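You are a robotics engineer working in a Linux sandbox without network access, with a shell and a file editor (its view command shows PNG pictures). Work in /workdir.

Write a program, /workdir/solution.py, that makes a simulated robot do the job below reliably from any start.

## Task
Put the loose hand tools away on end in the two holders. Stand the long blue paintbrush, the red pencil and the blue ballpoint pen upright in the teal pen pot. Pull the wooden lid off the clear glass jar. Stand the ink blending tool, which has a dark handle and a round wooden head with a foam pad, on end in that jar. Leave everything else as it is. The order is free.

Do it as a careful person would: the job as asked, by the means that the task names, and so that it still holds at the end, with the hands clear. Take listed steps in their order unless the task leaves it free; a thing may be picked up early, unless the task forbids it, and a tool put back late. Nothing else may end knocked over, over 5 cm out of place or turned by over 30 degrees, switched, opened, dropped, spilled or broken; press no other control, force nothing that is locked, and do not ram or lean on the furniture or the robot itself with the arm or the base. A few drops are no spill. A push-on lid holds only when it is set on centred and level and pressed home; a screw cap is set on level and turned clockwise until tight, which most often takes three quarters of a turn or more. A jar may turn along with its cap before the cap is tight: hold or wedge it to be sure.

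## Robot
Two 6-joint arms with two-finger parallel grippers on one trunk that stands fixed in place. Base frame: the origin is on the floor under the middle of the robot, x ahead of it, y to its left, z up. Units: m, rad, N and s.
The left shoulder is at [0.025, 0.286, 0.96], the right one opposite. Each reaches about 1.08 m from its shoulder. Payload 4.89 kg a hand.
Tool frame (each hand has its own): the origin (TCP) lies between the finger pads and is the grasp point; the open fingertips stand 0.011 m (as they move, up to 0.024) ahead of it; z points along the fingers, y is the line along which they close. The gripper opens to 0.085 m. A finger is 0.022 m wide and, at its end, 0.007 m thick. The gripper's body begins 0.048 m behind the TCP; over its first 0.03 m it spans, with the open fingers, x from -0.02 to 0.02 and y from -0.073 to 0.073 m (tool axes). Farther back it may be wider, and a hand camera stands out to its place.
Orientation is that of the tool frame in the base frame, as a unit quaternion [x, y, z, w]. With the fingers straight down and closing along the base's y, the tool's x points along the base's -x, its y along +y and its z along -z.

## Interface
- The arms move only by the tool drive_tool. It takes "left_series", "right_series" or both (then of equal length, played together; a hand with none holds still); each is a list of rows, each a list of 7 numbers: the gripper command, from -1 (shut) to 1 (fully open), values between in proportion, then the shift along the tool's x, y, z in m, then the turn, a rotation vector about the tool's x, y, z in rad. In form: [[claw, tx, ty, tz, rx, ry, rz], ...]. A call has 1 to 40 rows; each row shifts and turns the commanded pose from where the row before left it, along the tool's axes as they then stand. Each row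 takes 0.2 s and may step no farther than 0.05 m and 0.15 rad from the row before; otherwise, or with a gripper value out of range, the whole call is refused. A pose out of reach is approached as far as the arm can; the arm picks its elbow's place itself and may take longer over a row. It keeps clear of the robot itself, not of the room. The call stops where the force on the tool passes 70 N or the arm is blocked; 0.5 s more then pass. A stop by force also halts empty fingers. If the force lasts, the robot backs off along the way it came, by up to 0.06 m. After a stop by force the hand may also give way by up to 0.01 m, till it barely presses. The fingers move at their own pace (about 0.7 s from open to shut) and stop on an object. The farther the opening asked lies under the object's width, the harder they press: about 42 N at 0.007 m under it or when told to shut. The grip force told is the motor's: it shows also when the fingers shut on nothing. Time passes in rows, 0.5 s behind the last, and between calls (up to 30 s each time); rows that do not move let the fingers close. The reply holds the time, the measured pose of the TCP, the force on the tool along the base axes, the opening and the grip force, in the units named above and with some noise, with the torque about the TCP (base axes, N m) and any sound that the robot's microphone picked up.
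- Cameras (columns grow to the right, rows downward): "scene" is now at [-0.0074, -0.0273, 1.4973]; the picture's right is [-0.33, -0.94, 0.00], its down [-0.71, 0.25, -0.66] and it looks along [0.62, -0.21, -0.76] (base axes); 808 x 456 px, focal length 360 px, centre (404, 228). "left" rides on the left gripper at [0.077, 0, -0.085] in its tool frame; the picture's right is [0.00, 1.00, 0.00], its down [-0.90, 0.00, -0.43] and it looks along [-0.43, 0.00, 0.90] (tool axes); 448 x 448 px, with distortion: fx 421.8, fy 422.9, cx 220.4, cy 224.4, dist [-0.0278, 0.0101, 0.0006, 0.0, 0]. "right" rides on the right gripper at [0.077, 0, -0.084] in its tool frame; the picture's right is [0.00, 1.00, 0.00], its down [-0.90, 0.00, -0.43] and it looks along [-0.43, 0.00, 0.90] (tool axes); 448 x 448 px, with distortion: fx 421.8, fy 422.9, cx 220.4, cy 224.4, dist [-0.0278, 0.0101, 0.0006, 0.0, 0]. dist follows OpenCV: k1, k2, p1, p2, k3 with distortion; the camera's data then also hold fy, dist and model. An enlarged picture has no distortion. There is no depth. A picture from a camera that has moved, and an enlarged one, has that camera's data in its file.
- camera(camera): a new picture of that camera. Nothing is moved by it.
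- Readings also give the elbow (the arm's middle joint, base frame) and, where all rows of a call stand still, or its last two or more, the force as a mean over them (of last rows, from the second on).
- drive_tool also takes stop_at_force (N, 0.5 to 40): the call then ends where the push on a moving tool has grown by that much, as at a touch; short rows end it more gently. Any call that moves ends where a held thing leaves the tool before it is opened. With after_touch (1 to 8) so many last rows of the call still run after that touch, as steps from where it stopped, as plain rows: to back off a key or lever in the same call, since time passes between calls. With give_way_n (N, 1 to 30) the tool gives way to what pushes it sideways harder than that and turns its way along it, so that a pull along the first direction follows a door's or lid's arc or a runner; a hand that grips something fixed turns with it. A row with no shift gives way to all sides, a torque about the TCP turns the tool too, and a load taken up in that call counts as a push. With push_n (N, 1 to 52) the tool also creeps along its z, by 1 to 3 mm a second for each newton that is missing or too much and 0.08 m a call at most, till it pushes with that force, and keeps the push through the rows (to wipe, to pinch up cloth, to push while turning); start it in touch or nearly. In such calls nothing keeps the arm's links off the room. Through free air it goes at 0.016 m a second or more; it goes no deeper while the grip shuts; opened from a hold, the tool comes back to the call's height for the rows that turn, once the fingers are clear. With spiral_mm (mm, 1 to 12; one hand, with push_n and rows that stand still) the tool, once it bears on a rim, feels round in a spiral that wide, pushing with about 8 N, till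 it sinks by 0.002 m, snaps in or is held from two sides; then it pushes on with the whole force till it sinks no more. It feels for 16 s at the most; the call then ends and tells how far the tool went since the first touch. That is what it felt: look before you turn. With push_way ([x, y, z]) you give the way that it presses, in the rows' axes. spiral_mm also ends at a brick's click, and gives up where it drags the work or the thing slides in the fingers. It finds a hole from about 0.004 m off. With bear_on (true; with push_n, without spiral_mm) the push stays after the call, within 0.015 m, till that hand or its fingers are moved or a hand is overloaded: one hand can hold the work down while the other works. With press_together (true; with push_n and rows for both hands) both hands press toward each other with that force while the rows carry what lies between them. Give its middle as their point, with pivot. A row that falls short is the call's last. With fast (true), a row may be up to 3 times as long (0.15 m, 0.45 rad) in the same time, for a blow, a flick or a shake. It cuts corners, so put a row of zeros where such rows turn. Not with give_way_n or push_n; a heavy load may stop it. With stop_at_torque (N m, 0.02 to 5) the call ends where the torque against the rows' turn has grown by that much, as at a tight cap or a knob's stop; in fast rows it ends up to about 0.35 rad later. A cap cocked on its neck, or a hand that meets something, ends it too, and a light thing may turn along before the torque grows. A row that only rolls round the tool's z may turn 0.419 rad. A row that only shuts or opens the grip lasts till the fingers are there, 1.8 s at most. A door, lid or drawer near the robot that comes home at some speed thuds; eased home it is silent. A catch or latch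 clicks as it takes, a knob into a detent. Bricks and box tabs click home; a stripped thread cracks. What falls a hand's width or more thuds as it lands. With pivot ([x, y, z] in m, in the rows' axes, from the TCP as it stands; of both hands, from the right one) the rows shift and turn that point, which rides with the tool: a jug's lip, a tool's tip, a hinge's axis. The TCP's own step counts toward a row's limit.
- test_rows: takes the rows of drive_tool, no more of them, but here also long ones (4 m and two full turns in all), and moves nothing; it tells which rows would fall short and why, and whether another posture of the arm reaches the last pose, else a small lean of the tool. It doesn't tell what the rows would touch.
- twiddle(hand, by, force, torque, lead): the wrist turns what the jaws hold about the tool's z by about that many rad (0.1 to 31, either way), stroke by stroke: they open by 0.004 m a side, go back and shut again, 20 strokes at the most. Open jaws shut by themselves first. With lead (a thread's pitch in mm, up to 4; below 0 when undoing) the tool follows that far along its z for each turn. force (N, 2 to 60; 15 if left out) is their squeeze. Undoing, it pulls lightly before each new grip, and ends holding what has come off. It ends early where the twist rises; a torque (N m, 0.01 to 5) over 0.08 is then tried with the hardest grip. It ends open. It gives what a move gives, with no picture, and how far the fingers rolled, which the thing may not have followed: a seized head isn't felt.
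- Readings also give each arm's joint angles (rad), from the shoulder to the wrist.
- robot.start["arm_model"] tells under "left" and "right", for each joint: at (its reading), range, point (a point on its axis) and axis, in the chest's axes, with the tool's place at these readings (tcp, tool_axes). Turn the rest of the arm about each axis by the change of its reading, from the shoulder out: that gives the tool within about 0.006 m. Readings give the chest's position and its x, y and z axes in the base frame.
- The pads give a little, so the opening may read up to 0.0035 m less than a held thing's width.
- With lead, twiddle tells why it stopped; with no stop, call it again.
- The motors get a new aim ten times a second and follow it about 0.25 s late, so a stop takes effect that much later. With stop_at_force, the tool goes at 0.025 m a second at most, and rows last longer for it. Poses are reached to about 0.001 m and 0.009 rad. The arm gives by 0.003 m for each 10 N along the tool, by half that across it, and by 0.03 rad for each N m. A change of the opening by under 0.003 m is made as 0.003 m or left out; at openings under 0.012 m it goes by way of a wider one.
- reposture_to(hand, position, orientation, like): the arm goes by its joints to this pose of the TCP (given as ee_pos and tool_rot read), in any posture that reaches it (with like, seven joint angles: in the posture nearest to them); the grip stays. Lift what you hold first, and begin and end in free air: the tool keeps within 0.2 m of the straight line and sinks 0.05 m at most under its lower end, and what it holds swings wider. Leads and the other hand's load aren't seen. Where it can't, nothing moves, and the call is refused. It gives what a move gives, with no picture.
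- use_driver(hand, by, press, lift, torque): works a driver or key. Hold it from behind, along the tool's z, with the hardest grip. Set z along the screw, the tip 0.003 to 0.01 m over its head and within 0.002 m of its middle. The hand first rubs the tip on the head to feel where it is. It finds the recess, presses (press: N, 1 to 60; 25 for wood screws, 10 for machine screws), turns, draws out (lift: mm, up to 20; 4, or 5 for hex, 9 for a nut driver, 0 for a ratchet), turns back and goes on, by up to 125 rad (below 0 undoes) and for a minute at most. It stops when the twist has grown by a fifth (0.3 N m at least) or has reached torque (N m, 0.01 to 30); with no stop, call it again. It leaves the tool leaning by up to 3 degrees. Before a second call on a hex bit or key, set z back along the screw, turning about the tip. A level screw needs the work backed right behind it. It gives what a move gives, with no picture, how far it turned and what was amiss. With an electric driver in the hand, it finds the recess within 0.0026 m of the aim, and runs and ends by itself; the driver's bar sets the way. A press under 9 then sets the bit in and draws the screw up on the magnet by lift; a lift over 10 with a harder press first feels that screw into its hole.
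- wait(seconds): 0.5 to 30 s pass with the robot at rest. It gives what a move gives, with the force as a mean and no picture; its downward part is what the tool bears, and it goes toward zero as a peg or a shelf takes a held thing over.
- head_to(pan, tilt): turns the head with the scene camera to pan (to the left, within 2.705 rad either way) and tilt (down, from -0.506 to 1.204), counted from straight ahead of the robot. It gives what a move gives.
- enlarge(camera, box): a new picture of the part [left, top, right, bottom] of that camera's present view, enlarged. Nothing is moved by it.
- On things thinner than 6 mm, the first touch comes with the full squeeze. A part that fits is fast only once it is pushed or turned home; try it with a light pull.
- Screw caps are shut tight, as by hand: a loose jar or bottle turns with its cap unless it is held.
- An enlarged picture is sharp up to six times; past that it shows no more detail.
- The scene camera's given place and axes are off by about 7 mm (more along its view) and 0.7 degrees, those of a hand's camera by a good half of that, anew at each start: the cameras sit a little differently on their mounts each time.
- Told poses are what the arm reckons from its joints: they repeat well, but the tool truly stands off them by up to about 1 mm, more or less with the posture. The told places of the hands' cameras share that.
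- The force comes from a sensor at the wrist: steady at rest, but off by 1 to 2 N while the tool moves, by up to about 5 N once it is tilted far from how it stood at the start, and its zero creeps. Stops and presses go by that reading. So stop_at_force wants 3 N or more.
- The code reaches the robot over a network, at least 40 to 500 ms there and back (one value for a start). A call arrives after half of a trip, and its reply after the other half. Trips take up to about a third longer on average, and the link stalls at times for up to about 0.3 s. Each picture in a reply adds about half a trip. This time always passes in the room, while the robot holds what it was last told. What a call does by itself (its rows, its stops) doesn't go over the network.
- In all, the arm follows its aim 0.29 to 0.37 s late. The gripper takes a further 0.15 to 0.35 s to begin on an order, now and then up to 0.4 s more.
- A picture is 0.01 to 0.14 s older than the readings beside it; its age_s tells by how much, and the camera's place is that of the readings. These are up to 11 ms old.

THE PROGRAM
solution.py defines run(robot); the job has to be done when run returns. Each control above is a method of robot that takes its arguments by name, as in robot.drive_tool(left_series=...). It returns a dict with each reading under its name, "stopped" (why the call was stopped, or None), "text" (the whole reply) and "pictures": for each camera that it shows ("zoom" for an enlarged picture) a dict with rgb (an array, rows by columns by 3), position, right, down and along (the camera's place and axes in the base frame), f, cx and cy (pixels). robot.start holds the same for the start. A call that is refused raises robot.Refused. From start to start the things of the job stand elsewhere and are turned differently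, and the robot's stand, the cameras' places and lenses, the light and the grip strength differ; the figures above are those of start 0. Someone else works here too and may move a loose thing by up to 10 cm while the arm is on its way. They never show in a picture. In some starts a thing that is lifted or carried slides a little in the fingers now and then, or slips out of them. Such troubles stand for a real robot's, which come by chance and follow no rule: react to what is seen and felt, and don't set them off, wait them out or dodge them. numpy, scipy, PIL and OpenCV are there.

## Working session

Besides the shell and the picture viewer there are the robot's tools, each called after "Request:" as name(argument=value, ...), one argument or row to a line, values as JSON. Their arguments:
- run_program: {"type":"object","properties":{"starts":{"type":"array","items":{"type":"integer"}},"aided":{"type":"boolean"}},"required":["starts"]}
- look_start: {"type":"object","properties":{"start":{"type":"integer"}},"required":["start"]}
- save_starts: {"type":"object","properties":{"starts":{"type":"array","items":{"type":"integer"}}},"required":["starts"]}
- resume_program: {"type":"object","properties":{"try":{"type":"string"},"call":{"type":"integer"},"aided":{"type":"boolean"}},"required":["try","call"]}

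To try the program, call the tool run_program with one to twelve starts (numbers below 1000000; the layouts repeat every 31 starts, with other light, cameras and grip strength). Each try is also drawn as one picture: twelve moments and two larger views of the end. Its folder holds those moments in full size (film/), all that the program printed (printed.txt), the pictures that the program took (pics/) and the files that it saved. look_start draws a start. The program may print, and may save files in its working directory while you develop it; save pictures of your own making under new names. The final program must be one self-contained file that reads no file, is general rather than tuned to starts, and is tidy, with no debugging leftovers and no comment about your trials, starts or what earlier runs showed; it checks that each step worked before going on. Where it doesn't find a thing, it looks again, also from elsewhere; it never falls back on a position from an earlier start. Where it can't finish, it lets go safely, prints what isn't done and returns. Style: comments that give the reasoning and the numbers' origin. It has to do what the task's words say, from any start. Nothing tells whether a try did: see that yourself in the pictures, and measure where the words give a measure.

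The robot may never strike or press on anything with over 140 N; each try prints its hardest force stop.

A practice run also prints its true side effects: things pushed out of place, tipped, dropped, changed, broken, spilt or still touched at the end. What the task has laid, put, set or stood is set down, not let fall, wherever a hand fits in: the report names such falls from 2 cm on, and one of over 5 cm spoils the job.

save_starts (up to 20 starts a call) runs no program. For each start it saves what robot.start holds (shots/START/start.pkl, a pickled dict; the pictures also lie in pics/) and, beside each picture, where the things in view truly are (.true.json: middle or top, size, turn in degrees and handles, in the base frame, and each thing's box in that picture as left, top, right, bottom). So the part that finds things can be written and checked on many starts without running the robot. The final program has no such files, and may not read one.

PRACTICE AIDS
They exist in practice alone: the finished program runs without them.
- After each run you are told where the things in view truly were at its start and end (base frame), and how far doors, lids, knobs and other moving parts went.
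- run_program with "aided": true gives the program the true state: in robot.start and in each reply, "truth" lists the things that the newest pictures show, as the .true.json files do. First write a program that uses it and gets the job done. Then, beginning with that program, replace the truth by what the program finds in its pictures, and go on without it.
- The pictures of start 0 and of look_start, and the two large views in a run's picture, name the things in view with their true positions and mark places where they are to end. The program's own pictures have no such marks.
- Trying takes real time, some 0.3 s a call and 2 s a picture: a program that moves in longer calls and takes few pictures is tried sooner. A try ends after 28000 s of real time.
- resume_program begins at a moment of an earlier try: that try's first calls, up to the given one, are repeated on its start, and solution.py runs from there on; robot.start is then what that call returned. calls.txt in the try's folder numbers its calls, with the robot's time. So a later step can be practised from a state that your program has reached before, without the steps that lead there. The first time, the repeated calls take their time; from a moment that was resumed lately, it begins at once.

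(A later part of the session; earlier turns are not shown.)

```bash
cd /workdir; cat src/40_vision.py
```

```text
# ---------------------------------------------------------------------------------------------
# Vision. Things are found by laying their known shapes into a picture and scoring the fit.
# ---------------------------------------------------------------------------------------------

def ramp(value, low, high):
    return np.clip((value - low) / (high - low), 0, 1)


def climb(score, start, steps, rounds=14):
    """The peak of a score near a start, by ever finer grids. Returns the place and its score."""
    place, steps = np.array(start, float), np.array(steps, float)
    grid = np.array(list(itertools.product((0, -1, 1, -2, 2), repeat=len(place))))
    for _ in range(rounds):
        scores = score(place + grid * steps)
        best = np.argmax(scores)
        place += grid[best] * steps
        if np.abs(grid[best]).max() < 2:
            steps *= 0.7
    return place, float(scores[best])


class Camera:
    """The geometry of a picture without distortion."""

    def __init__(self, data, shift=(0, 0, 0), turn=(0, 0, 0)):
        """`shift` and `turn` (base axes) correct the place and the axes that the picture tells."""
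        self.position = np.add(data["position"], shift)
        self.axes = Rotation.from_rotvec(turn).apply(unit([data["right"], data["down"], data["along"]]))
        self.f, self.centre = data["f"], np.array([data["cx"], data["cy"]])
        self.size = np.array(data["rgb"].shape[1::-1])

    def project(self, points):
        local = (points - self.position) @ self.axes.T
        return self.f * local[..., :2] / np.maximum(local[..., 2:], 1e-3) + self.centre

    def shows(self, points):
        pixels = self.project(points)
        return np.all((pixels >= 1) & (pixels < self.size - 1), -1)

    def pixel_size(self, points):
        return np.linalg.norm(points - self.position, axis=-1) / self.f


class Picture(Camera):
    """A picture, split into layers that tell from 0 to 1 how well each pixel has a colour."""

    def __init__(self, data, shift=(0, 0, 0), turn=(0, 0, 0)):
        super().__init__(data, shift, turn)
        rgb = np.ascontiguousarray(data["rgb"])
        if data.get("dist") is not None:
            ideal = np.array([[self.f, 0, self.centre[0]], [0, self.f, self.centre[1]], [0, 0, 1]])
            lens = ideal.copy()
            lens[1, 1] = data.get("fy", self.f)
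            rgb = cv2.undistort(rgb, lens, np.array(data["dist"], float), None, ideal)
        self.rgb = cv2.GaussianBlur(rgb.astype(np.float32), (0, 0), 0.7)
        r, g, b = np.moveaxis(self.rgb, -1, 0)

        def over(first, second):
            return (first - second) / (first + second + 20)     # 20 calms the grain in the dark

        # The table's wood is about (190, 145, 86). It sets the scale of brightness, and its hue
        # is the mark for the lid's. Glare adds white, which leaves this hue as it is.
        hue = cv2.GaussianBlur(g - b, (0, 0), 1) / np.maximum(cv2.GaussianBlur(r - b, (0, 0), 1), 10)
        wood = (over(r, b) > 0.2) & (hue > 0.4) & (hue < 0.8) & (r > 110)
        wood_hue, wood_red = (np.median(hue[wood]), np.median(r[wood])) if wood.sum() > 500 else (0.58, 190)
        self.light = self.rgb.max(-1) / wood_red
        saturation = np.ptp(self.rgb, axis=-1) / (self.rgb.max(-1) + 10)
        blue = ramp(over(b, r), -0.02, 0.12) * ramp(over(b, g), 0.0, 0.08)
        dark = ramp(self.light, 0.55, 0.35)
        self.layers = np.stack([
            blue,
            ramp(over(r, g), 0.2, 0.3) * ramp(hue, 0.42, 0.3),
            dark,
            ramp(saturation, 0.42, 0.25),
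            ramp(over(g, r), 0.02, 0.1) * ramp(over(b, g), 0.1, 0.05) * ramp(g / wood_red, 0.68, 0.55),
            ramp(hue - wood_hue, 0.015, 0.05) * ramp(hue - wood_hue, 0.2, 0.15) * ramp(over(r, b), 0.15, 0.22),
            np.maximum(blue, dark)])        # the ink tool's handle looks black where it mirrors the wood
        self.wood = wood

    def sample(self, stack, layer, points):
        """The values at these points in space, each from its layer of a stack; 0 out of view."""
        pixels = np.rint(self.project(points)).astype(int)
        inside = np.clip(pixels, 0, self.size - 1)
        return stack[layer, inside[..., 1], inside[..., 0]] * np.all(inside == pixels, -1)

    def erase(self, tool, line):
        """Take a tool's colour out of the picture, so that no other tool is found there."""
        ends = tool.points(line, 2)
        width = (2 * tool.girth + 0.005) / self.pixel_size(ends[1])
        first, last = np.clip(self.project(ends), -9999, 9999).astype(int).tolist()
        for layer in (tool.colour, NAVY):
            cv2.line(self.layers[layer], first, last, 0, int(np.clip(width, 1, 200)))

    def ridges(self):
        """For 12 directions of the normal, how much a thin line there stands out, from 0 to 1.

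        Each direction is scaled by its own surroundings, so the wood's grain counts for little.
        """
        image = np.log(self.rgb[..., 1] + self.rgb[..., 2] + 20)
        xx, xy, yy = (ndimage.gaussian_filter(image, 1.1, order=order) for order in ((0, 2), (1, 1), (2, 0)))
        stack = []
        for angle in np.arange(12) * np.pi / 12:
            c, s = np.cos(angle), np.sin(angle)
            bend = np.abs(c * c * xx + 2 * c * s * xy + s * s * yy)
            cross = np.abs(s * s * xx - 2 * c * s * xy + c * c * yy)
            usual = np.exp(cv2.GaussianBlur(np.log(bend + 3e-4), (0, 0), 14))
            stack.append(cv2.GaussianBlur(ramp((bend - cross) / usual, 0.5, 4).astype(np.float32), (0, 0), 1))
        return np.stack(stack)


def rod_stencil(tool, spacing):
    """Each band of colour on the rod's near side and not beside it; the main colour nowhere else."""
    for along in np.arange(spacing / 2 - 0.012, tool.length + 0.012, spacing):
        radius = tool.radius(along)
        layer, weight = next((band[2:] for band in tool.bands if band[0] <= along < band[1]), (None, 0))
        if layer != tool.colour:
            yield along, radius, 0, 0, tool.colour, -1
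        for side in (-1, 1) if weight else ():
            yield along, 0.87 * radius, 0.5 * side * radius, 0, layer, weight / 2
            yield along, 0, side * (radius + 0.0025), 0, layer, -weight / 2


def ink_stencil(tool):
    """The round bulb, the neck, and the dark edge of the foam under the light head, from any side."""
    bulb = tool.radius(tool.grip)
    for angle in circle(12):
        across, up = np.sin(angle), np.cos(angle)
        yield tool.grip, 0, (bulb - 0.002) * across, (bulb - 0.002) * up, NAVY, 0.6
        yield tool.grip, 0, bulb / 2 * across, bulb / 2 * up, BLUE, 0.3
        if up > -0.6:
            yield tool.grip, 0, (bulb + 0.003) * across, (bulb + 0.003) * up, NAVY, -1
    for along, side in itertools.product(np.arange(0.036, 0.057, 0.004), (-1, 1)):
        yield along, 0, side * (tool.radius(along) - 0.002), 0, NAVY, 0.5
        yield along, 0, side * (tool.radius(along) + 0.003), 0, NAVY, -0.5
    for angle in np.linspace(-0.9, 0.9, 7):
        toward, aside = tool.girth * np.cos(angle), tool.girth * np.sin(angle)
        for along, weight in ((0.002, 0.7), (0.0045, 0.7), (0.013, -0.7), (0.02, -0.7)):
            yield along, toward, aside, 0, DARK, weight


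@functools.cache
def stencil(tool, spacing):
    """Test points round a tool, each with the layer that it is read from and its weight.

    A point is given by its distances along the tool, out toward the camera, sideways, and square
    to the line of sight toward the tool's top.
    """
    rows = np.array(list(ink_stencil(tool) if tool is INK else rod_stencil(tool, spacing)))
    return rows[:, :4], rows[:, 4].astype(int), rows[:, 5]


def tool_fit(picture, tool, lines, spacing=0.002, part=(-1, 1)):
    """How well the tool is seen on each of these lines; 1 is a perfect match.

    Only the `part` between two distances from its foot counts. What lies outside the picture
    counts a little against a line, so that a whole view beats a glimpse.
    """
    places, layer, weight = stencil(tool, spacing)
    weight = weight * (places[:, 0] > part[0]) * (places[:, 0] < part[1])
    foot, axis = np.broadcast_arrays(lines.foot, lines.axis)
    sight = unit(picture.position - tool.middle(lines))
    side = unit(np.cross(axis, sight))
    points = foot[..., None, :] + places @ np.stack([axis, np.cross(side, axis), side, np.cross(sight, side)], -2)
    wanted = np.maximum(weight, 0)
    in_view = picture.shows(points) @ wanted
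    return picture.sample(picture.layers, layer, points) @ weight / (0.7 * in_view + 0.3 * wanted.sum())


def find_lying(picture, tool, low, high):
    """The best line for a tool that lies between two corners of the table, and its score."""
    points = table_grid(low, high, 0.003).reshape(-1, 3) + tool.girth * UP
    seeds = points[picture.sample(picture.layers, tool.colour, points) > 0.5]
    if not len(seeds):
        return None, 0.0
    seeds = seeds[::len(seeds) // 600 + 1]

    # First the direction in which the colour runs on from each seed, as a narrow streak.
    yaws = np.arange(60) * np.pi / 60
    streak = np.linspace(-0.024, 0.024, 9)[:, None, None] * heading(yaws)
    beside = (tool.girth + 0.003) * heading(yaws + np.pi / 2)
    strength = sum(weight * picture.sample(picture.layers, tool.colour,
                                           seeds[:, None, None] + streak + side * beside).mean(1)
                   for side, weight in ((0, 1), (-1, -0.5), (1, -0.5)))
    picked = []
    for index in np.argsort(-strength.max(1)):
        if len(picked) < 20 and all(flat_distance(seeds[index], seeds[other]) > 0.015 for other in picked):
            picked.append(index)

    # Then the whole tool along each such streak, either way round.
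    def score(places, spacing=0.002):
        return tool_fit(picture, tool, tool.lying(on_table(places), places[..., 2]), spacing)

    tries = []
    for index in picked:
        yaw = yaws[np.argmax(strength[index])] + np.add.outer([0, np.pi], [-0.04, 0, 0.04]).reshape(-1, 1)
        middles = seeds[index] + (tool.length / 2 - np.arange(*tool.bands[0][:2], 0.005))[:, None] * heading(yaw)
        middles[..., 2] = yaw
        for places in middles.reshape(2, -1, 3):
            scores = score(places, 0.006)
            tries.append((scores.max(), places[np.argmax(scores)]))
    tries.sort(key=lambda entry: -entry[0])
    place, best = max((climb(score, place, (0.0015, 0.0015, 0.015)) for _, place in tries[:4]),
                      key=lambda entry: entry[1])
    return tool.lying(on_table(place), place[2]), best


def silhouette(picture, centres, bottom, top, count=40, radius=CAN_RADIUS):
    """Points on the outline of upright cans as the camera sees it, and the outward direction of each.

    `bottom` and `top` are heights over the table.
    """
    sight = picture.position - centres
    reach = np.linalg.norm(sight[..., :2], axis=-1, keepdims=True)
    facing, half = np.arctan2(sight[..., 1:2], sight[..., :1]), np.arccos(np.minimum(radius / reach, 1))
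    share = np.linspace(-1, 1, count // 2)
    near, far, ends = facing + half * share, facing + np.pi + (np.pi - half) * share, np.ones(count // 5)
    angles = np.concatenate([near, far, facing + half * ends, facing - half * ends], -1)
    upward = np.linspace(bottom, top, len(ends))
    heights = np.concatenate([np.full(len(share), bottom), np.full(len(share), top), upward, upward])
    outward = heading(angles)
    return centres[..., None, :] + radius * outward + heights[:, None] * UP, outward


def can_fit(picture, centres, layer, bottom, top, radius=CAN_RADIUS):
    """How well a colour fills the outline of an upright can and ends there."""
    points, outward = silhouette(picture, centres, bottom, top, radius=radius)
    core = centres[..., None, :] + (bottom + top) / 2 * UP
    blur = 4 * picture.pixel_size(core)[..., None]          # an edge is about four pixels wide
    weighted = ((points - blur * outward, 0.3), (points - blur / 2 * outward, 0.3), ((points + core) / 2, 0.4),
                (points + blur / 2 * outward, -0.5), (points + blur * outward, -0.5))
    return sum(weight * picture.sample(picture.layers, layer, where).mean(-1) for where, weight in weighted)


def glass_fit(picture, centres):
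    """How well thin lines follow the sides, the base and the rim of the clear jar.

    The darkest lines are those of the inner wall. The sides cross the grain and count double.
    """
    outline, outward = silhouette(picture, centres, 0.003, HEIGHT["jar"] - 0.005, 50, BORE)
    ring = np.broadcast_to(heading(np.arange(40) * np.pi / 20), centres.shape[:-1] + (40, 3))
    rim = centres[..., None, :] + (CAN_RADIUS + BORE) / 2 * ring + HEIGHT["jar"] * UP
    points = np.concatenate([outline[..., :25, :], rim, outline[..., 50:, :]], -2)
    way = np.concatenate([np.cross(UP, outward[..., :25, :]), np.cross(UP, ring), 0 * outward[..., 50:, :] + UP], -2)
    step = picture.project(points + 0.001 * way) - picture.project(points)
    direction = np.rint(np.arctan2(step[..., 0], -step[..., 1]) * 12 / np.pi).astype(int) % 12
    weight = 1 + way[..., 2]
    return dot(picture.sample(picture.ridges, direction, points), weight) / weight.sum(-1)


def find_centre(picture, fit, low, high, step=0.004):
    """The point between two corners of the table at which a fit is best, and its score."""
    grid = table_grid(low, high, step)
    scores = np.zeros(grid.shape[:2])
    for row, centres, seen in zip(scores, grid, picture.shows(grid + 0.05 * UP)):
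        row[seen] = fit(picture, centres[seen])
    peaks = np.flatnonzero(scores == ndimage.maximum_filter(scores, 7))
    peaks = peaks[np.argsort(-scores.ravel()[peaks])[:3]]
    place, best = max((climb(lambda places: fit(picture, on_table(places)), start[:2], (step / 3, step / 3), 10)
                       for start in grid.reshape(-1, 3)[peaks]), key=lambda entry: entry[1])
    return on_table(place), best


def find_standing(picture, tool, low, high):
    """The best line for a tool that stands on the table between two corners, and its score."""
    foot, best = find_centre(picture, lambda picture, feet: tool_fit(picture, tool, Line(feet, UP), 0.004), low, high)
    return Line(foot, UP), best


def find_again(picture, tool, line):
    """The line of a tool that is expected on this one, from a view of part of it, and its score."""
    if stands(line):
        return find_standing(picture, tool, line.foot - 0.012, line.foot + 0.012)
    middle, yaw = tool.middle(line), azimuth_of(line.axis)

    def lines(places):
        return tool.lying(middle + places[..., :1] * heading(yaw + np.pi / 2), yaw + places[..., 1])

    places = np.stack(combinations(np.arange(-0.012, 0.0121, 0.002), np.arange(-0.09, 0.1, 0.03)), -1)
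    start = places[np.argmax(tool_fit(picture, tool, lines(places)))]
    place, best = climb(lambda places: tool_fit(picture, tool, lines(places)), start, (0.001, 0.01), 8)
    return lines(place), best


def find_held(picture, tool, pose, expected, part):
    """The line of a held tool in the hand's frame, and its score, from the part that the fingers leave free.

    Between the flat pads it can only slide along them and swing about their closing direction.
    """
    grip = dot(0.01 * UP - expected.foot, expected.axis)
    across = np.cross([0, 1, 0], expected.axis)

    def local(places):
        slide, shift, swing = np.moveaxis(places[..., None], -2, 0)
        axis = np.cos(swing) * expected.axis + np.sin(swing) * across
        return Line(tool.point(expected, grip) + shift * across - (grip + slide) * axis, axis)

    def score(places, spacing=0.002):
        fit = tool_fit(picture, tool, line_to_base(pose, local(places)), spacing, part)
        return fit - 2 * np.abs(places[..., 0]) - 2 * np.abs(places[..., 1])    # small slides are likelier

    places = np.array(list(itertools.product(np.arange(-0.04, 0.041, 0.005), np.arange(-0.009, 0.01, 0.003),
                                             np.arange(-0.7, 0.7, 0.025))))
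    place, best = climb(score, places[np.argmax(score(places, 0.006))], (0.002, 0.0015, 0.01))
    return local(place), best


def find_upright(picture, tool, centre, expected):
    """The line of a tool that stands in the holder at this centre, and its score."""
    height = HEIGHT[tool.holder]
    part = (height, 1) if tool.holder == "pot" else (-1, 1)      # the pot hides the lower part

    def lines(places):
        foot = on_table(centre[:2] + places[..., :2]) + FLOOR * UP
        return Line(foot, unit(on_table(centre[:2] + places[..., 2:]) + height * UP - foot))

    def score(places, spacing=0.002):
        found = lines(places)
        at_floor, at_rim = np.linalg.norm(places[..., :2], axis=-1), np.linalg.norm(places[..., 2:], axis=-1)
        fit = tool_fit(picture, tool, found, spacing, part) - 30 * np.maximum(np.maximum(at_floor, at_rim) - BORE, 0)
        # One view leaves the depth open. Of equal fits, take the one nearest to how the tool was
        # left, and a rod that rests on the rim.
        loose = np.maximum(BORE - tool.girth - 0.003 - at_rim, 0) * (tool.holder == "pot")
        return fit - 0.15 * angle_between(found.axis, expected.axis) - 2 * flat_distance(found.foot, expected.foot) - 3 * loose

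    feet, tops = (np.arange(-0.036, 0.037, step) for step in (0.009, 0.004))
    places = np.array(list(itertools.product(feet, feet, tops, tops)))
    places = places[np.maximum(np.hypot(*places.T[:2]), np.hypot(*places.T[2:])) < BORE + 0.002]
    place, best = climb(score, places[np.argmax(score(places, 0.006))], (0.003, 0.003, 0.0015, 0.0015), 8)
    return lines(place), best


def grain(picture, grid, seen, fine):
    """The wood's grain on a grid of the table at even contrast, and where there is wood to be seen."""
    pixels = picture.project(grid).astype(np.float32)
    wood = cv2.erode(picture.wood.astype(np.float32), np.ones((7, 7)), borderValue=0)
    seen = seen * cv2.remap(wood, pixels, None, cv2.INTER_NEAREST)
    shade = cv2.remap(np.log(picture.rgb[..., 1:].sum(-1) + 10), pixels, None, cv2.INTER_LINEAR)

    def mean(image, blur):
        return cv2.GaussianBlur(image * seen, (0, 0), blur) / (cv2.GaussianBlur(seen, (0, 0), blur) + 1e-4)

    band = mean(shade, fine) - mean(shade, 4 * fine)
    return np.dstack([band / np.sqrt(mean(band ** 2, 12) + 1e-5), seen])


def find_mount(views, grid):
    """How a hand's camera sits: the shift and the turn (tool axes) that bring the table's grain
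    into line in all views, and how well it then agrees, from 0 to 1.

    Each view is a picture, the hand's rotation and a mask of the grid, whose step is 0.001 m.
    """
    told_error = np.array([[0.004], [0.007]])       # m and rad; the unknowns are in these units
    points = grid[::2, ::2]

    def laid_over(unknowns, grains):
        layers = []
        for (picture, rotation, _), image in zip(views, grains):
            shift, turn = (unknowns.reshape(2, 3) * told_error) @ rotation.T
            rays = (points - picture.position - shift) @ Rotation.from_rotvec(turn).as_matrix()
            told = picture.position + rays * (TABLE - picture.position[2]) / rays[..., 2:]
            cells = ((told - grid[0, 0]) / 0.001)[..., [1, 0]].astype(np.float32)
            layers.append(cv2.remap(image, cells, None, cv2.INTER_LINEAR))
        values, seen = np.moveaxis(layers, -1, 0)
        return values, seen > 0.99

    def agreement(unknowns, grains):
        values, seen = laid_over(unknowns, grains)
        values, pairs = values * seen, np.sum(seen.sum(0) ** 2) - seen.sum()
        return (np.sum(values.sum(0) ** 2) - np.sum(values ** 2)) / (pairs + 1000)

    def differences(unknowns, grains, seen):
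        values = laid_over(unknowns, grains)[0]
        # The unknowns themselves are added, to keep near 0 what the views leave open.
        return np.append((values - (values * seen).sum(0) / np.maximum(seen.sum(0), 1))[seen], 4 * unknowns)

    coarse, fine = ([grain(picture, grid, mask, blur) for picture, _, mask in views] for blur in (3, 1.2))
    starts = [np.array([x, y, 0, 0, 0, 0]) for x, y in itertools.product(np.linspace(-3, 3, 9), repeat=2)]
    unknowns = max(starts, key=lambda start: agreement(start, coarse))
    for grains in [coarse] * 5 + [fine] * 7:                    # steps of Gauss and Newton
        seen = laid_over(unknowns, grains)[1]
        slopes = [(differences(unknowns + step, grains, seen) - differences(unknowns - step, grains, seen)) / 0.1
                  for step in 0.05 * np.eye(6)]
        unknowns = unknowns - np.linalg.lstsq(np.transpose(slopes), differences(unknowns, grains, seen))[0]
    return unknowns.reshape(2, 3) * told_error, agreement(unknowns, fine)
```

```bash
cd /workdir; cat src/50_plan.py
```

```text
# ---------------------------------------------------------------------------------------------
# Plans. Each lists the ways to do a step, drops those out of reach or too tight, and takes the
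# cheapest. A cost of 1 is about one joint at its limit, or a bare touch with something.
# ---------------------------------------------------------------------------------------------

EMPTY = np.zeros((0, 4))
HOVER = 0.045           # the hand takes its last look from this height over a tool
TILTS = (0.0, -0.3, 0.3, -0.6, 0.6)     # of a hand that picks a tool up; more would bring its body to the table
LIFT = 0.018            # the jar is carried just clear of the lying rods, which are 0.01 m thick
SIDE_RUN = 0.09         # the side hand starts this far back, with its fingertips clear of the jar
PULL = 0.035            # the lid's plug is 0.01 m long
TAKE_RUN = 0.075        # a hand that takes a tool over starts this far back, clear of its top
FOOT_OFFSET = 0.007     # the rods' feet stand this far from the pot's middle, to make room for three

# The heights of the fingertips when a hand takes a can from above. On the closed jar they stay
# 0.003 m above the glass.
TIP_HEIGHT = {"lid": HEIGHT["closed jar"] - LID_RIM + 0.003, "jar": HEIGHT["jar"] - 0.022}

# A grip on a lying tool, `along` from its foot and tilted toward that.
Pinch = namedtuple("Pinch", "hand along tilt flip")
Taking = namedtuple("Taking", "hand hold roll")
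Handover = namedtuple("Handover", "pinch offer taking")
Insertion = namedtuple("Insertion", "cost above down leaned away choice")
Opening = namedtuple("Opening", "top_hand grip way side")


def working_opening(tool, along):
    """The opening with which the fingers go round a tool: 0.012 m to spare on either side."""
    return 2 * tool.radius(along) + 0.024


def release_opening(tool):
    """In the jar there is room for only 0.004 m a side."""
    return 2 * tool.radius(tool.grip) + (0.008 if tool.holder == "jar" else 0.022)


def pick_pose(tool, line, pinch):
    """The hand on a lying tool, with the pads' lowest corner 0.001 m over the table."""
    point = tool.point(line, pinch.along)
    pose = reaching(point, azimuth_of(-line.axis), pinch.tilt, pinch.flip)
    # A tilted pad meets the tool as far from its lower edge as from its end.
    inset = (point[2] - TABLE - 0.001) / (np.cos(pinch.tilt) + abs(np.sin(pinch.tilt)))
    pose = shifted(pose, (PAD_HALF_WIDTH - inset) * np.sign(pinch.tilt) * pinch.flip * pose[:3, 0])
    return backed(pose, tip_ahead(2 * tool.radius(pinch.along)) - inset)


def deep_hold(tool, slant):
    """The line of a tool, in the hand's frame, that crosses the middle of the pads at this angle."""
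    axis = -np.array([np.sin(slant), 0, np.cos(slant)])
    return Line((tip_ahead(2 * tool.radius(tool.grip)) - tool.depth) * UP - tool.grip * axis, axis)


def holding(line, held, roll):
    """The hand that has a tool on this line, given its line in the hand's frame.

    `roll` turns the hand about the tool; at 0 the fingers close along a level line.
    """
    level, roll = unit(np.cross(UP + [1e-6, 0, 0], line.axis)), np.asarray(roll)[..., None]
    across = np.cos(roll) * level + np.sin(roll) * np.cross(line.axis, level)
    closing = np.cross(held.axis, np.cross([0, 1, 0], held.axis))
    return make_pose(line.foot, across, line.axis) @ np.linalg.inv(make_pose(held.foot, closing, held.axis))


def can_pose(centre, what, azimuth, tilt, flip):
    return backed(reaching(centre + TIP_HEIGHT[what] * UP, azimuth, tilt, flip), tip_ahead(2 * CAN_RADIUS))


class Planner:
    """Chooses hands, grips and places."""

    def __init__(self, rig):
        self.rig, self.room = rig, rig.room
        self.whim = 0.0         # chance in the costs, so that a step that failed is tried another way

    def rate(self, hand, stages, least=0.008, **how):
        """The cost of moves, each given by the same stages; infinite where one is not possible."""
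        q, gap = self.rig.assess(hand, np.stack(np.broadcast_arrays(*stages), -3), **how)
        gap = gap.min(-1)
        cost = self.rig.arms[hand].strain(q).max(-1) + np.clip(1 - gap / 0.03, 0, 1) ** 2
        cost = cost + self.whim * self.rig.random.random(gap.shape)
        unwound = np.ptp(q[..., 5], axis=-1) < np.pi    # the last joint cannot pass its limit
        return np.where((gap >= least) & unwound, cost, np.inf)

    def effort(self, hand, poses, near=None):
        """A small cost for turning the joints far from where they are, or from another pose."""
        arm = self.rig.arms[hand]
        start = self.rig.joints(hand) if near is None else arm.inverse(near)[0]
        return 0.1 * np.abs(arm.inverse(poses)[0] - start).max(-1)

    def viewpoint(self, hand, points, distances, slants, ignore=(), extra=None):
        """The cost and the pose for the hand's camera to look at these points.

        `slants` are the angles of the line of sight from straight down. `extra` adds a cost for
        the lines of sight.
        """
        azimuth, slant, distance, flip = combinations(circle(24), slants, distances, (1, -1))
        sight = np.sin(slant)[:, None] * heading(azimuth) - np.cos(slant)[:, None] * UP
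        eye = (points.min(0) + points.max(0)) / 2 - distance[:, None] * sight
        poses = reaching(eye, azimuth, slant + flip * SQUINT, flip)
        poses = shifted(poses, -poses[:, :3, :3] @ CAMERA_PLACE)
        cost = self.rate(hand, [poses], 0.025, opening=FULL_OPENING) + self.effort(hand, poses) + 0.5 * slant
        usable = np.flatnonzero(np.isfinite(cost))
        if not len(usable):
            return np.inf, None
        share = np.linspace(0.03, 0.9, 24)[:, None, None]
        rays = points + share * (eye[usable, None, None] - points)
        centres, radii = self.rig.body(OTHER[hand], loaded=False)
        blocked = self.room.things_gap(rays, ignore) < 0.005
        blocked |= np.any(np.linalg.norm(rays[..., None, :] - centres, axis=-1) < radii + 0.005, -1)
        cost = cost[usable] + 6 * blocked.any(1).mean(-1) + distance[usable]
        if extra:
            cost += extra(sight[usable])
        return cost.min(), poses[usable[np.argmin(cost)]]

    def insertion(self, hand, tool, held, near=None, choice=None):
        """The cheapest way to stand a held tool in its holder. An earlier choice stays while it is good."""
        holder = self.room.cans[tool.holder]
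        inside = self.room.inside(tool.holder)
        if tool.holder == "jar":
            # The fingers reach into the jar too. It is they that have to be in its middle.
            roll, offset = combinations(circle(24), (0, 0.003, 0.006))
            toward = unit(holding(Line(holder.centre, UP), held, roll)[:, :3, 2] * [1, 1, 0])
            foot, lean, cost = holder.centre + offset[:, None] * toward, 0.0, offset
        else:
            # A rod is leaned until it nearly rests on the rim, best away from the robot, out of
            # the way of the next. It stays there only if its foot is on the other side of the
            # middle; else it rolls round the rim.
            roll, azimuth, aside = combinations(circle(24), circle(12), (-1.0, 1.0))
            toward, foot = heading(azimuth), holder.centre - FOOT_OFFSET * heading(azimuth + aside)
            lean = np.arctan((BORE - tool.girth + FOOT_OFFSET / 2 - 0.002) / (holder.height - FLOOR))
            cost = 0.15 * (1 - toward[:, 0])
        foot = foot + FLOOR * UP
        down = holding(Line(foot, UP), held, roll)
        leaned = turned(down, lean * np.cross(UP, toward), foot)
        tops = [other.point(line, other.length)[2] for other, line in map(self.room.tools.get, inside)]
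        above = shifted(down, (max([TABLE + holder.height] + tops) + 0.025 - TABLE) * UP)
        away = shifted(down, TAKE_RUN * UP) if tool.holder == "jar" else backed(leaned, TAKE_RUN)
        cost = cost + self.rate(hand, [above, down, leaned, away], 0.001, load=EMPTY,
                                opening=release_opening(tool), ignore=[tool.name], other=False)
        if inside:
            others = [name for name in [*self.room.cans, *self.room.tools] if name not in inside]
            rods = np.concatenate([tool.points(line_to_base(pose, held), 24) for pose in (down, leaned)], -2)
            gap = self.room.things_gap(rods, others) - np.tile(tool.radius(np.linspace(0, tool.length, 24)), 2)
            cost = cost + np.clip(1 - gap.min(-1) / 0.008, 0, 2) ** 2
        if near is not None:
            cost = cost + self.effort(hand, above, near)
        best = choice if choice is not None and cost[choice] < cost.min() + 0.6 + self.whim else np.argmin(cost)
        return Insertion(cost[best], above[best], down[best], leaned[best], away[best], best)

    def free_lines(self, tool, heights, rises):
        """Lines over the bare strip, with the foot at these heights and rising at these angles."""
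        spots = self.room.spots(0.05)
        index, yaw, height, rise = combinations(np.arange(len(spots)), circle(12), heights, rises)
        axis = np.cos(rise)[:, None] * heading(yaw) + np.sin(rise)[:, None] * UP
        foot = spots[index] - tool.length / 2 * axis * [1, 1, 0] + (tool.girth + height)[:, None] * UP
        points = tool.points(Line(foot, axis), 6)
        free = np.all(self.room.things_gap(points, [tool.name]) > tool.girth + 0.02, -1)
        free &= np.all((points[..., 0] > self.room.edge + 0.04) & (points[..., 0] < self.room.back), -1)
        return part_of(Line(foot, axis), free)

    def rate_round(self, hand, tool, along, stages, **how):
        """The cost of moves with the open fingers round a tool, wherever the other arm is."""
        return self.rate(hand, stages, opening=working_opening(tool, along), load=EMPTY, ignore=[tool.name],
                         other=False, **how)

    def pinches(self, tool, line):
        """The ways to pick a lying tool up, each with its cost, the cheapest first."""
        options = []
        for pinch in itertools.starmap(Pinch, itertools.product(HANDS, tool.pinches, TILTS, (1, -1))):
            pose = pick_pose(tool, line, pinch)
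            cost = self.rate_round(pinch.hand, tool, pinch.along, [shifted(pose, HOVER * UP), pose], low=True)
            if np.isfinite(cost):
                options.append((cost + abs(pinch.tilt) + 15 * abs(pinch.along - tool.pinches[0]), pinch))
        return sorted(options)

    def takings(self, hand, tool, lines, rolls):
        """The ways to take a tool deep from these lines and on to its holder, each with its poses and costs."""
        options = []
        for hold in (deep_hold(tool, slant) for slant in tool.slants):
            onward = self.insertion(hand, tool, hold).cost
            for roll in rolls if np.isfinite(onward) else ():
                poses = holding(lines, hold, roll)
                cost = self.rate_round(hand, tool, tool.grip, [backed(poses, TAKE_RUN), poses])
                options.append((Taking(hand, hold, roll), poses, onward + cost))
        return options

    def taking(self, tool, line):
        """How to take a tool that stands on the table, or None."""
        options = [option for hand in HANDS for option in self.takings(hand, tool, line, circle(12))]
        taking, _, cost = min(options, key=lambda option: option[2], default=(None, None, np.inf))
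        return taking if np.isfinite(cost) else None

    def offers(self, tool, line, pinch, lines):
        """The poses in which a hand offers a tool on these lines, and the costs; a slip would drop it from there."""
        pick, middles = pick_pose(tool, line, pinch), tool.middle(lines)
        poses = holding(lines, line_to_local(pick, line), np.pi * (pinch.flip < 0))
        way = 1.5 * flat_distance(middles, tool.middle(line)) + 2.5 * self.effort(pinch.hand, poses, pick)
        return poses, (self.rate_round(pinch.hand, tool, pinch.along, [backed(poses, HOVER), poses])
                       + way + 4 * (middles[:, 2] - TABLE))

    def handover(self, tool, line):
        """How one hand picks a lying tool up and the other takes it from there, or None.

        The table leaves the fingertips only 0.003 m of a rod to pinch, too little for a safe
        carry. So that grip is used for a short, low way, and the other hand's deep one for the rest.
        """
        lines = self.free_lines(tool, (0.035, 0.09), (0.0, 0.4, 0.8))
        pinches = [(cost, pinch) for cost, pinch in self.pinches(tool, line) if tool.grip - pinch.along > 0.05]
        best = np.inf, None
        for giver in HANDS:
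            own = [(cost, pinch) for cost, pinch in pinches if pinch.hand == giver][:8]
            options = self.takings(OTHER[giver], tool, lines, circle(4)) if own else []
            if not options:
                continue
            takings, takes, take_costs = zip(*options)
            offers, offer_costs = zip(*(self.offers(tool, line, pinch, lines) for _, pinch in own))
            offers, takes = np.array(offers), np.array(takes)
            costs = (np.array([[cost] for cost, _ in own]) + offer_costs)[:, None] + take_costs
            # Last, the two arms have to keep clear of each other.
            order = np.argsort(costs, axis=None)[:min(np.isfinite(costs).sum(), 6000)]
            for start in range(0, len(order), 300):
                giving, taking, index = np.unravel_index(order[start:start + 300], costs.shape)
                total = costs[giving, taking, index]
                if total[0] >= best[0]:
                    break
                offer, take = offers[giving, index], takes[taking, index]
                gap = self.between_arms(giver, [offer, backed(offer, HOVER)], [take, backed(take, TAKE_RUN)],
                                        working_opening(tool, tool.pinches[0]))
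                total = np.where(gap > 0.008, total + np.clip(1 - gap / 0.03, 0, 1) ** 2, np.inf)
                pick = np.argmin(total)
                if total[pick] < best[0]:
                    best = total[pick], Handover(own[giving[pick]][1], offer[pick], takings[taking[pick]])
        return best[1]

    def laying(self, hand, tool, held):
        """A pose in which the hand has its tool on a free part of the table, as flat as can be, or None."""
        lines = self.free_lines(tool, (0.0,), (0.0, 0.25, 0.6, 1.0, np.pi / 2))
        rise = lines.axis[:, 2] * ((lines.axis[:, 2] < 0.99) | (tool is not INK))       # it stands by itself
        crowding = np.clip(1 - self.room.free_radius(tool.points(lines, 6)).min(-1) / 0.08, 0, 1)
        poses = np.concatenate([holding(lines, held, roll) for roll in (0, np.pi)])
        cost = (np.tile(4 * rise + 2 * crowding, 2) + 2.5 * self.effort(hand, poses)
                + self.rate(hand, [shifted(poses, HOVER * UP), poses], low=True))
        return poses[np.argmin(cost)] if np.isfinite(cost).any() else None

    def top_grips(self, hand, centre, what):
        """Poses that take the jar or its lid from above, and their costs, the cheapest first."""
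        azimuth, tilt, flip = combinations(circle(18), (0.0, 0.25, 0.5), (1, -1))
        poses = can_pose(centre, what, azimuth, tilt, flip)
        cost = self.rate_top(hand, poses) + tilt + np.where((tilt == 0) & (flip == -1), np.inf, 0)
        order = [index for index in np.argsort(cost) if np.isfinite(cost[index])]
        return poses[order], cost[order]

    def rate_top(self, hand, poses):
        return self.rate(hand, [backed(poses, 0.085), shifted(poses, PULL * UP), poses],
                         opening=FULL_OPENING, load=EMPTY, ignore=["jar"], other=False)

    def jar_way(self, hand, grip, start, goal):
        """The corners of a low way for the jar, which keeps its turn, or None."""
        if flat_distance(start, goal) < 0.001:
            return [start]
        vias = np.vstack([(start + goal) / 2, self.room.spots(0.025)])
        share = np.linspace(0, 1, 20)[:, None]
        ways = np.concatenate([start + share * (vias[:, None] - start), vias[:, None] + share * (goal - vias[:, None])], 1)
        rods = [name for name, (tool, line) in self.room.tools.items() if tool.points(line)[:, 2].max() < TABLE + 0.008]
        room = self.room.free_radius(ways, ["jar"] + rods) - CAN_RADIUS
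        need = np.minimum(0.015, np.minimum(room[:, :1], room[:, -1:]) - 0.002)
        over_rods = np.mean(self.room.free_radius(ways, ["jar"]) - CAN_RADIUS < need, 1)
        cost = flat_distance(vias, start) + flat_distance(vias, goal) + over_rods - np.minimum(room, 0.04).mean(1)
        usable = np.flatnonzero(np.all(room >= need, 1))
        for index in usable[np.argsort(cost[usable])][:12]:
            poses = shifted(grip, ways[index] - start + LIFT * UP)
            if np.isfinite(self.rate(hand, list(poses), opening=FULL_OPENING, load=EMPTY, ignore=["jar"], other=False)):
                return [start, vias[index], goal]
        return None

    def opening(self):
        """How to open the jar: one hand takes the lid from above, the other the glass from the side.

        If both cannot get at it where it stands, the upper hand first carries it between them.
        """
        home = self.room.cans["jar"].centre
        spots = self.room.spots(0.025)
        room = self.room.free_radius(spots, ["jar"]) - CAN_RADIUS
        spots, room = np.vstack([home, spots[room > 0.015]]), np.append(1, room[room > 0.015])
        carrying = np.where(np.arange(len(spots)), 0.6, 0) + flat_distance(spots, home) + np.clip(1 - room / 0.04, 0, 1) / 2
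        index, azimuth, tilt = combinations(np.arange(len(spots)), circle(24), (1.31, 1.2))
        sides = backed(reaching(spots[index] + 0.047 * UP, azimuth, tilt), 0.005)
        best = np.inf, None
        for top_hand in HANDS:
            side_hand = OTHER[top_hand]
            grips, grip_cost = self.top_grips(top_hand, home, "lid")
            if not len(grips):
                continue
            costs = carrying[index] + self.rate(side_hand, [backed(sides, SIDE_RUN), sides],
                                                opening=FULL_OPENING, ignore=["jar"], other=False)
            for choice in np.argsort(costs)[:150]:
                if costs[choice] + grip_cost[0] >= best[0]:
                    break
                spot, side = spots[index[choice]], sides[choice]
                tops = shifted(grips, spot - home)
                gap = self.between_arms(top_hand, [tops, shifted(tops, PULL * UP)], [side, backed(side, SIDE_RUN)])
                total = costs[choice] + grip_cost + self.rate_top(top_hand, tops) + np.clip(1 - gap / 0.03, 0, 1) ** 2
                total[gap < 0.004] = np.inf
                pick = np.argmin(total)
                way = self.jar_way(top_hand, grips[pick], home, spot) if total[pick] < best[0] else None
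                if way:
                    best = total[pick], Opening(top_hand, grips[pick], way, side)
        return best[1]

    def between_arms(self, hand, stages, other_stages, opening=FULL_OPENING):
        """The least gap between the arms, each in any of its stages, for stacks of such moves."""
        def body(name, poses):
            arm = self.rig.arms[name]
            centres, radii = arm.spheres(arm.inverse(np.stack(poses, -3))[0], gripper_spheres(opening))
            return centres.reshape(*centres.shape[:-3], -1, 3), np.tile(radii, len(poses))

        return spheres_gap(*body(hand, stages), *body(OTHER[hand], other_stages))

    def lid_rest(self, hand, grip, start, keep_free):
        """A pose for laying the lid on the table, well away from all else, or None.

        `grip` is the hand's pose when the lid is on the jar at `start`.
        """
        spots = self.room.spots(0.03)
        room = np.minimum(self.room.free_radius(spots), self.room.things_gap(spots + 0.005 * UP) - 0.01)
        apart = self.room.things_gap(spots + 0.005 * UP)
        for a, b in zip(keep_free, keep_free[1:]):
            lane = segment_distance(spots, a, b) - CAN_RADIUS
            room, apart = np.minimum(room, lane), np.minimum(apart, lane)
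        usable = np.flatnonzero(room > CAN_RADIUS + 0.012)
        index, turn = combinations(usable, (0, -0.7, 0.7, -1.4, 1.4))
        drop = HEIGHT["closed jar"] - HEIGHT["lid"]
        poses = shifted(turned(grip, turn[:, None] * UP, start), spots[index] - start - drop * UP)
        cost = (self.rate(hand, [shifted(poses, 0.06 * UP), poses], low=True, opening=FULL_OPENING, load=EMPTY)
                + 2 * np.clip(1 - apart[index] / 0.15, 0, 1) ** 2 + flat_distance(spots[index], start) + 0.1 * np.abs(turn))
        return poses[np.argmin(cost)] if np.isfinite(cost).any() else None

    def jar_move(self, start, goal):
        """The hand, its grip and the way for carrying the jar, or None."""
        options = []
        for hand in HANDS:
            grips, cost = self.top_grips(hand, start, "jar" if self.room.jar_is_open() else "lid")
            if len(grips):
                cost = cost + self.rate_top(hand, shifted(grips, goal - start)) + self.effort(hand, grips)
                options += [(cost[index], hand, grips[index]) for index in np.flatnonzero(np.isfinite(cost))]
        for _, hand, grip in sorted(options, key=lambda option: option[0])[:20]:
            way = self.jar_way(hand, grip, start, goal)
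            if way:
                return hand, grip, way
        return None
```

```bash
cd /workdir; cat src/60_eyes.py
```

```text
# ---------------------------------------------------------------------------------------------
# Looking. The head surveys the table; the hands' cameras measure what is about to be touched.
# ---------------------------------------------------------------------------------------------

# How each can is seen, and the least score that counts. The thresholds, here and for the tools,
# lie midway between the fits of the real things and the best fits anywhere else on the table.
CAN_FITS = {
    "pot": (lambda picture, centres: can_fit(picture, centres, TEAL, 0, HEIGHT["pot"]), 0.42),
    "closed jar": (lambda picture, centres: can_fit(picture, centres, LID_WOOD, HEIGHT["jar"],
                                                    HEIGHT["closed jar"]), 0.48),
    "lid": (lambda picture, centres: can_fit(picture, centres, LID_WOOD, HEIGHT["lid"] - LID_RIM,
                                             HEIGHT["lid"]), 0.45),
    "jar": (glass_fit, 0.36)}
LEAST_TOOL_FIT = 0.55
LEAST_PART_FIT = 0.4        # for a tool that is partly hidden, by the fingers or by its holder

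TABLE_MIDDLE, TABLE_REACH = np.array([0.8, -0.12, TABLE]), np.array([0.3, 0.68, 0])
TOOL_NAMED = {tool.name: tool for tool in TOOLS}


def corners(centre, reach, height):
    return centre + np.array(list(itertools.product((-reach, reach), (-reach, reach), (0, height))))


class Eyes:
    """Takes the pictures and keeps the room up to date."""

    def __init__(self, rig, planner):
        self.rig, self.planner, self.robot, self.room = rig, planner, rig.robot, rig.room
        self.mount = {}                 # the measured shift and turn of each hand's camera (tool axes)
        self.head = None                # the scene camera's geometry
        self.head_shift = None          # the measured error in its place
        self.lid_pulled = False         # until then, the jar is found by its lid

    def snap(self, hand):
        shift, turn = self.mount.get(hand, np.zeros((2, 3))) @ self.rig.pose(hand)[:3, :3].T
        return Picture(self.robot.camera(camera=hand)["pictures"][hand], shift, turn)

    def zoom(self, points):
        """An enlarged picture from the head that shows these points."""
        if self.head is None:
            self.rig.reading = self.robot.head_to(pan=-0.1, tilt=0.8)
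            self.head = Camera(self.robot.camera(camera="scene")["pictures"]["scene"])
        pixels, size = self.head.project(points), self.head.size
        half = size / 2 * np.clip(np.max(np.ptp(pixels, axis=0) / size), 1 / 6, 1)
        middle = np.clip((pixels.min(0) + pixels.max(0)) / 2, half, size - half)
        box = [int(value) for value in (*(middle - half), *(middle + half))]
        data = self.robot.enlarge(camera="scene", box=box)["pictures"]["zoom"]
        return Picture(data) if self.head_shift is None else Picture(data, self.head_shift)

    # ----- Reading pictures

    def fit_can(self, pictures, kind, near, reach):
        """The centre of a can within reach of a point, or None."""
        fit, least = CAN_FITS[kind]
        # The outlines of pot and lid would pass for that of the glass.
        taken = [can.centre for name, can in self.room.cans.items() if kind == "jar" and name != "jar"]

        def score(picture, centres):
            return fit(picture, centres) * np.prod([flat_distance(centres, other) > 0.075 for other in taken], 0)

        centre, best = max((find_centre(picture, score, near - reach, near + reach) for picture in pictures),
                           key=lambda entry: entry[1])
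        return centre if best >= least else None

    def spot_can(self, pictures, name, near, reach):
        """Like fit_can; for the jar it also notes whether the lid is on."""
        if name == "jar" and self.lid_pulled and "lid" not in self.room.cans:
            self.lid_pulled = self.fit_can(pictures, "closed jar", self.room.cans["jar"].centre, 0.015) is None
        closed = name == "jar" and not self.lid_pulled
        centre = self.fit_can(pictures, "closed jar" if closed else name, near, reach)
        if centre is not None:
            self.room.put_can(name, centre, closed)
        return centre

    def spot_tools(self, pictures, near, reach):
        """The lines of the tools that are loose within reach of a point, by name.

        Three of them are blue. The surest fit goes first and claims its pixels.
        """
        def claim(tool, line):
            for picture in pictures:
                picture.erase(tool, line)

        def best_fit(tool):
            finders = [find_lying] + [find_standing] * (tool.holder == "jar")
            return max((find(picture, tool, near - reach, near + reach) for picture in pictures for find in finders),
                       key=lambda entry: entry[1])

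        placed = self.room.inside("pot") + self.room.inside("jar")
        for name in placed:
            claim(*self.room.tools[name])
        fits, found = {tool: best_fit(tool) for tool in TOOLS if tool.name not in placed}, {}
        while fits:
            tool = max(fits, key=lambda tool: fits[tool][1])
            line, score = fits.pop(tool)
            if score < LEAST_TOOL_FIT:
                break
            found[tool.name] = line
            claim(tool, line)
            for other, (other_line, _) in fits.items():
                if other_line is not None and flat_distance(other.middle(other_line), tool.middle(line)) < 0.15:
                    fits[other] = best_fit(other)
        return found

    def spot(self, picture, name, near, reach):
        """Find a thing within reach of a point and enter it in the room. Returns its middle, or None."""
        if name not in TOOL_NAMED:
            return None if self.spot_can([picture], name, near, reach) is None else self.middle(name)
        line = self.spot_tools([picture], near, reach).get(name)
        if line is None:
            return None
        self.room.tools[name] = TOOL_NAMED[name], line
        return self.middle(name)

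    def middle(self, name):
        if name in self.room.tools:
            tool, line = self.room.tools[name]
            return tool.middle(line)
        if name in self.room.cans:
            return self.room.cans[name].centre + 0.75 * self.room.cans[name].height * UP
        return None

    # ----- From the head

    def measure_strip(self, picture):
        """Find the table's front edge, and where the bare wood behind it ends."""
        grid = table_grid((0.45, -0.4), (1.1, 0.1), 0.002)
        # Against the top, the floor is 0.35 as light and the table's front face 0.7.
        first = int(np.argmax(np.median(picture.sample(picture.light[None], 0, grid), 1) > 0.85))
        self.room.edge = grid[first, 0, 0]
        covered = np.mean(picture.sample(picture.wood[None], 0, grid), 1) < 0.4
        covered[:first + 60] = False
        self.room.back = grid[np.argmax(covered) if covered.any() else -1, 0, 0] - 0.015

    def survey(self):
        """Look the whole table over. The arms have to be parked."""
        tiles = [self.zoom(corners(TABLE_MIDDLE + [0, side * 0.38, 0], 0.3, 0.0)) for side in (-1, 0, 1)]
        self.measure_strip(tiles[1])
        for name in ("pot", "jar", "lid"):
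            known = self.room.cans.get(name)
            if name == "lid" and not self.lid_pulled:
                continue
            if known is None or self.spot_can(tiles, name, known.centre, 0.02) is None:
                self.spot_can(tiles, name, TABLE_MIDDLE, TABLE_REACH)
            elif flat_distance(self.room.cans[name].centre, known.centre) < 0.012:
                self.room.put_can(name, known.centre, name == "jar" and not self.lid_pulled)    # measured better
        for name, line in self.spot_tools(tiles, TABLE_MIDDLE, TABLE_REACH).items():
            self.room.tools[name] = TOOL_NAMED[name], line

    def align(self):
        """Calibrate both hands' cameras, and the head's against them by the place of the pot."""
        for hand in HANDS:
            if hand not in self.mount:
                self.calibrate(hand)
                self.rig.park(hand)
        before = self.room.cans.get("pot")
        self.inspect("pot")
        self.rig.park_both()
        centre = self.room.cans["pot"].centre
        after = self.fit_can([self.zoom(corners(centre, 0.2, 0.1))], "pot", centre, 0.06)
        if after is None or before is None or flat_distance(after, before.centre) > 0.01:
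            raise Trouble("the pot did not stay in its place")
        self.head_shift = centre - after
        self.room.cans = {"pot": self.room.cans["pot"]}

    # ----- From the hands

    def aim(self, hands, points, distances, slants, ignore=(), extra=None):
        """Bring one of these hands to where its camera shows the points. Returns which, or None."""
        options = [(*self.planner.viewpoint(hand, points, distances, slants, ignore, extra), hand) for hand in hands]
        _, pose, hand = min(options, key=lambda option: option[0])
        if pose is None:
            return None
        if OTHER[hand] in hands:
            self.rig.park(OTHER[hand])
        self.rig.asked[hand] = FULL_OPENING
        self.rig.travel(hand, pose)
        return hand

    def calibrate(self, hand):
        """Measure how a hand's camera sits, from six looks all round a bare part of the table."""
        spots = self.room.spots(0.02)
        cans = [can.centre for can in self.room.cans.values()]
        apart = np.min([flat_distance(spots, centre) for centre in cans] + [np.full(len(spots), 0.2)], 0)
        handy = np.array([self.room.edge + 0.14, 0.7 * self.rig.arms[hand].base[1]])
        spot = spots[np.argmax(2 * apart - flat_distance(spots, handy))]
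        grid = table_grid((self.room.edge + 0.02, spot[1] - 0.22), (self.room.back, spot[1] + 0.22), 0.001)
        views = []
        for index, azimuth in enumerate(circle(6) + 0.5):
            if self.aim([hand], corners(spot, 0.05, 0.02), [(0.27, 0.4)[index % 2]], (SQUINT, 0.6),
                        extra=lambda sights: -3 * unit(sights[:, :2]) @ heading(azimuth)[:2]):
                picture = self.snap(hand)
                # The jar and its lid have the wood's colour too, but do not lie in its plane.
                rays = (picture.position - grid) / (picture.position[2] - TABLE)
                clear = [flat_distance(grid + height * rays, centre) > 0.075
                         for centre in cans for height in (0, 0.055, 0.11)]
                views.append((picture, self.rig.pose(hand)[:3, :3], np.all(clear, 0).astype(np.float32)))
        mount, agreement = find_mount(views, grid) if len(views) > 2 else (None, 0)
        if agreement < 0.3:
            raise Trouble(f"the {hand} camera's views of the table do not agree")
        self.mount[hand] = mount

    def inspect(self, name, hands=HANDS):
        """Measure a thing from close by. If it is not where it was, search the table for it."""
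        known = self.middle(name)
        sweep = list(table_grid((self.room.edge + 0.12, -0.62), (self.room.edge + 0.5, 0.5), 0.26).reshape(-1, 3))
        sweep.sort(key=lambda point: flat_distance(point, TABLE_MIDDLE if known is None else known))
        for _ in range(16):
            if known is not None:
                tool, line = self.room.tools.get(name, (None, None))
                points = tool.points(line) if tool else corners(on_table(known), 0.03, HEIGHT["pot"])
                distance = 0.16 + 0.75 * tool.length if tool else 0.27
                # A standing tool shows its colours only from the side.
                slants = (0.8, 1.0) if tool and stands(line) else (SQUINT, 0.15, 0.6, 0.85)
                hand = self.aim(hands, points, (distance, distance + 0.08), slants, [name] + self.room.inside(name))
                near = known
            elif sweep:
                near = sweep.pop(0)
                hand = self.aim(hands, corners(near, 0.1, 0.02), (0.42, 0.5), (0.15, SQUINT, 0.6, 0.85))
            else:
                break
            close = known is not None
            known = self.spot(self.snap(hand), name, near, 0.2) if hand else None
            if close and known is not None and flat_distance(known, near) < 0.04:
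                return
        self.room.tools.pop(name, None)
        raise Trouble(f"the {name} was not found")

    def sides(self, hands, points, distances, ignore, extra=None):
        """Pictures of these points from the side: from the hands, each from a new direction, and the head."""
        used = []

        def cost(sights):
            repeats = sum(np.clip(1 - angle_between(sights, sight), 0, 1) for sight in used)
            return 3 * repeats + (extra(sights) if extra else 0)

        for _ in range(3):
            hand = self.aim(hands, points, distances, (0.9, 1.1, 1.3), ignore, cost)
            if hand:
                picture = self.snap(hand)
                used.append(points.mean(0) - picture.position)
                yield picture
        yield self.zoom(np.vstack([points - 0.1, points + 0.1]))

    def watch(self, hand, tool, held):
        """Find the holder, and the tool that a hand holds over it. Returns its line in that hand's frame."""
        pose, holder = self.rig.pose(hand), self.room.cans[tool.holder]
        free = tool.grip - tool.depth - 0.005       # this much of it is out of the fingers
        points = np.vstack([tool.point(line_to_base(pose, held), np.linspace(0, free - 0.01, 8)),
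                            corners(holder.centre, 0.025, holder.height)])
        # It swings between the pads, which shows only from the side that they close along.
        for picture in self.sides([OTHER[hand]], points, (0.42, 0.5), [tool.holder] + self.room.inside(tool.holder),
                                  lambda sights: 3 * (1 - np.abs(sights @ pose[:3, 1]))):
            centre = self.fit_can([picture], tool.holder, holder.centre, 0.12)
            if centre is None:
                continue
            if flat_distance(centre, self.room.cans[tool.holder].centre) > 0.008:    # else it is known better from above
                self.room.put_can(tool.holder, centre)
            for name in self.room.inside(tool.holder):
                picture.erase(*self.room.tools[name])
            seen, score = find_held(picture, tool, pose, held, (-1, free))
            if score >= LEAST_PART_FIT:
                return seen
        raise Trouble(f"the {tool.name} and the {tool.holder} were not both seen")

    def check_holder(self, holder, hands=HANDS):
        """See that the tools entered as standing in a holder do, and strike out those that do not."""
        doubted = sorted(self.room.inside(holder), key=lambda name: -TOOL_NAMED[name].length)
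        if not doubted:
            return
        centre = self.room.cans[holder].centre
        points = np.vstack([corners(centre, 0.025, HEIGHT[holder])]
                           + [tool.points(line) for tool, line in map(self.room.tools.get, doubted)])
        for picture in self.sides(hands, points, (0.34, 0.42), [holder] + doubted):
            for name in sorted(self.room.inside(holder), key=lambda name: -TOOL_NAMED[name].length):
                tool, expected = self.room.tools[name]
                line, score = find_upright(picture, tool, centre, expected)
                if score >= LEAST_PART_FIT:
                    picture.erase(tool, line)
                    if name in doubted:
                        self.room.tools[name] = tool, line
                        doubted.remove(name)
            if not doubted:
                return
        for name in doubted:
            del self.room.tools[name]
        raise Trouble(f"the {' and the '.join(doubted)} was not seen in the {holder}")
```

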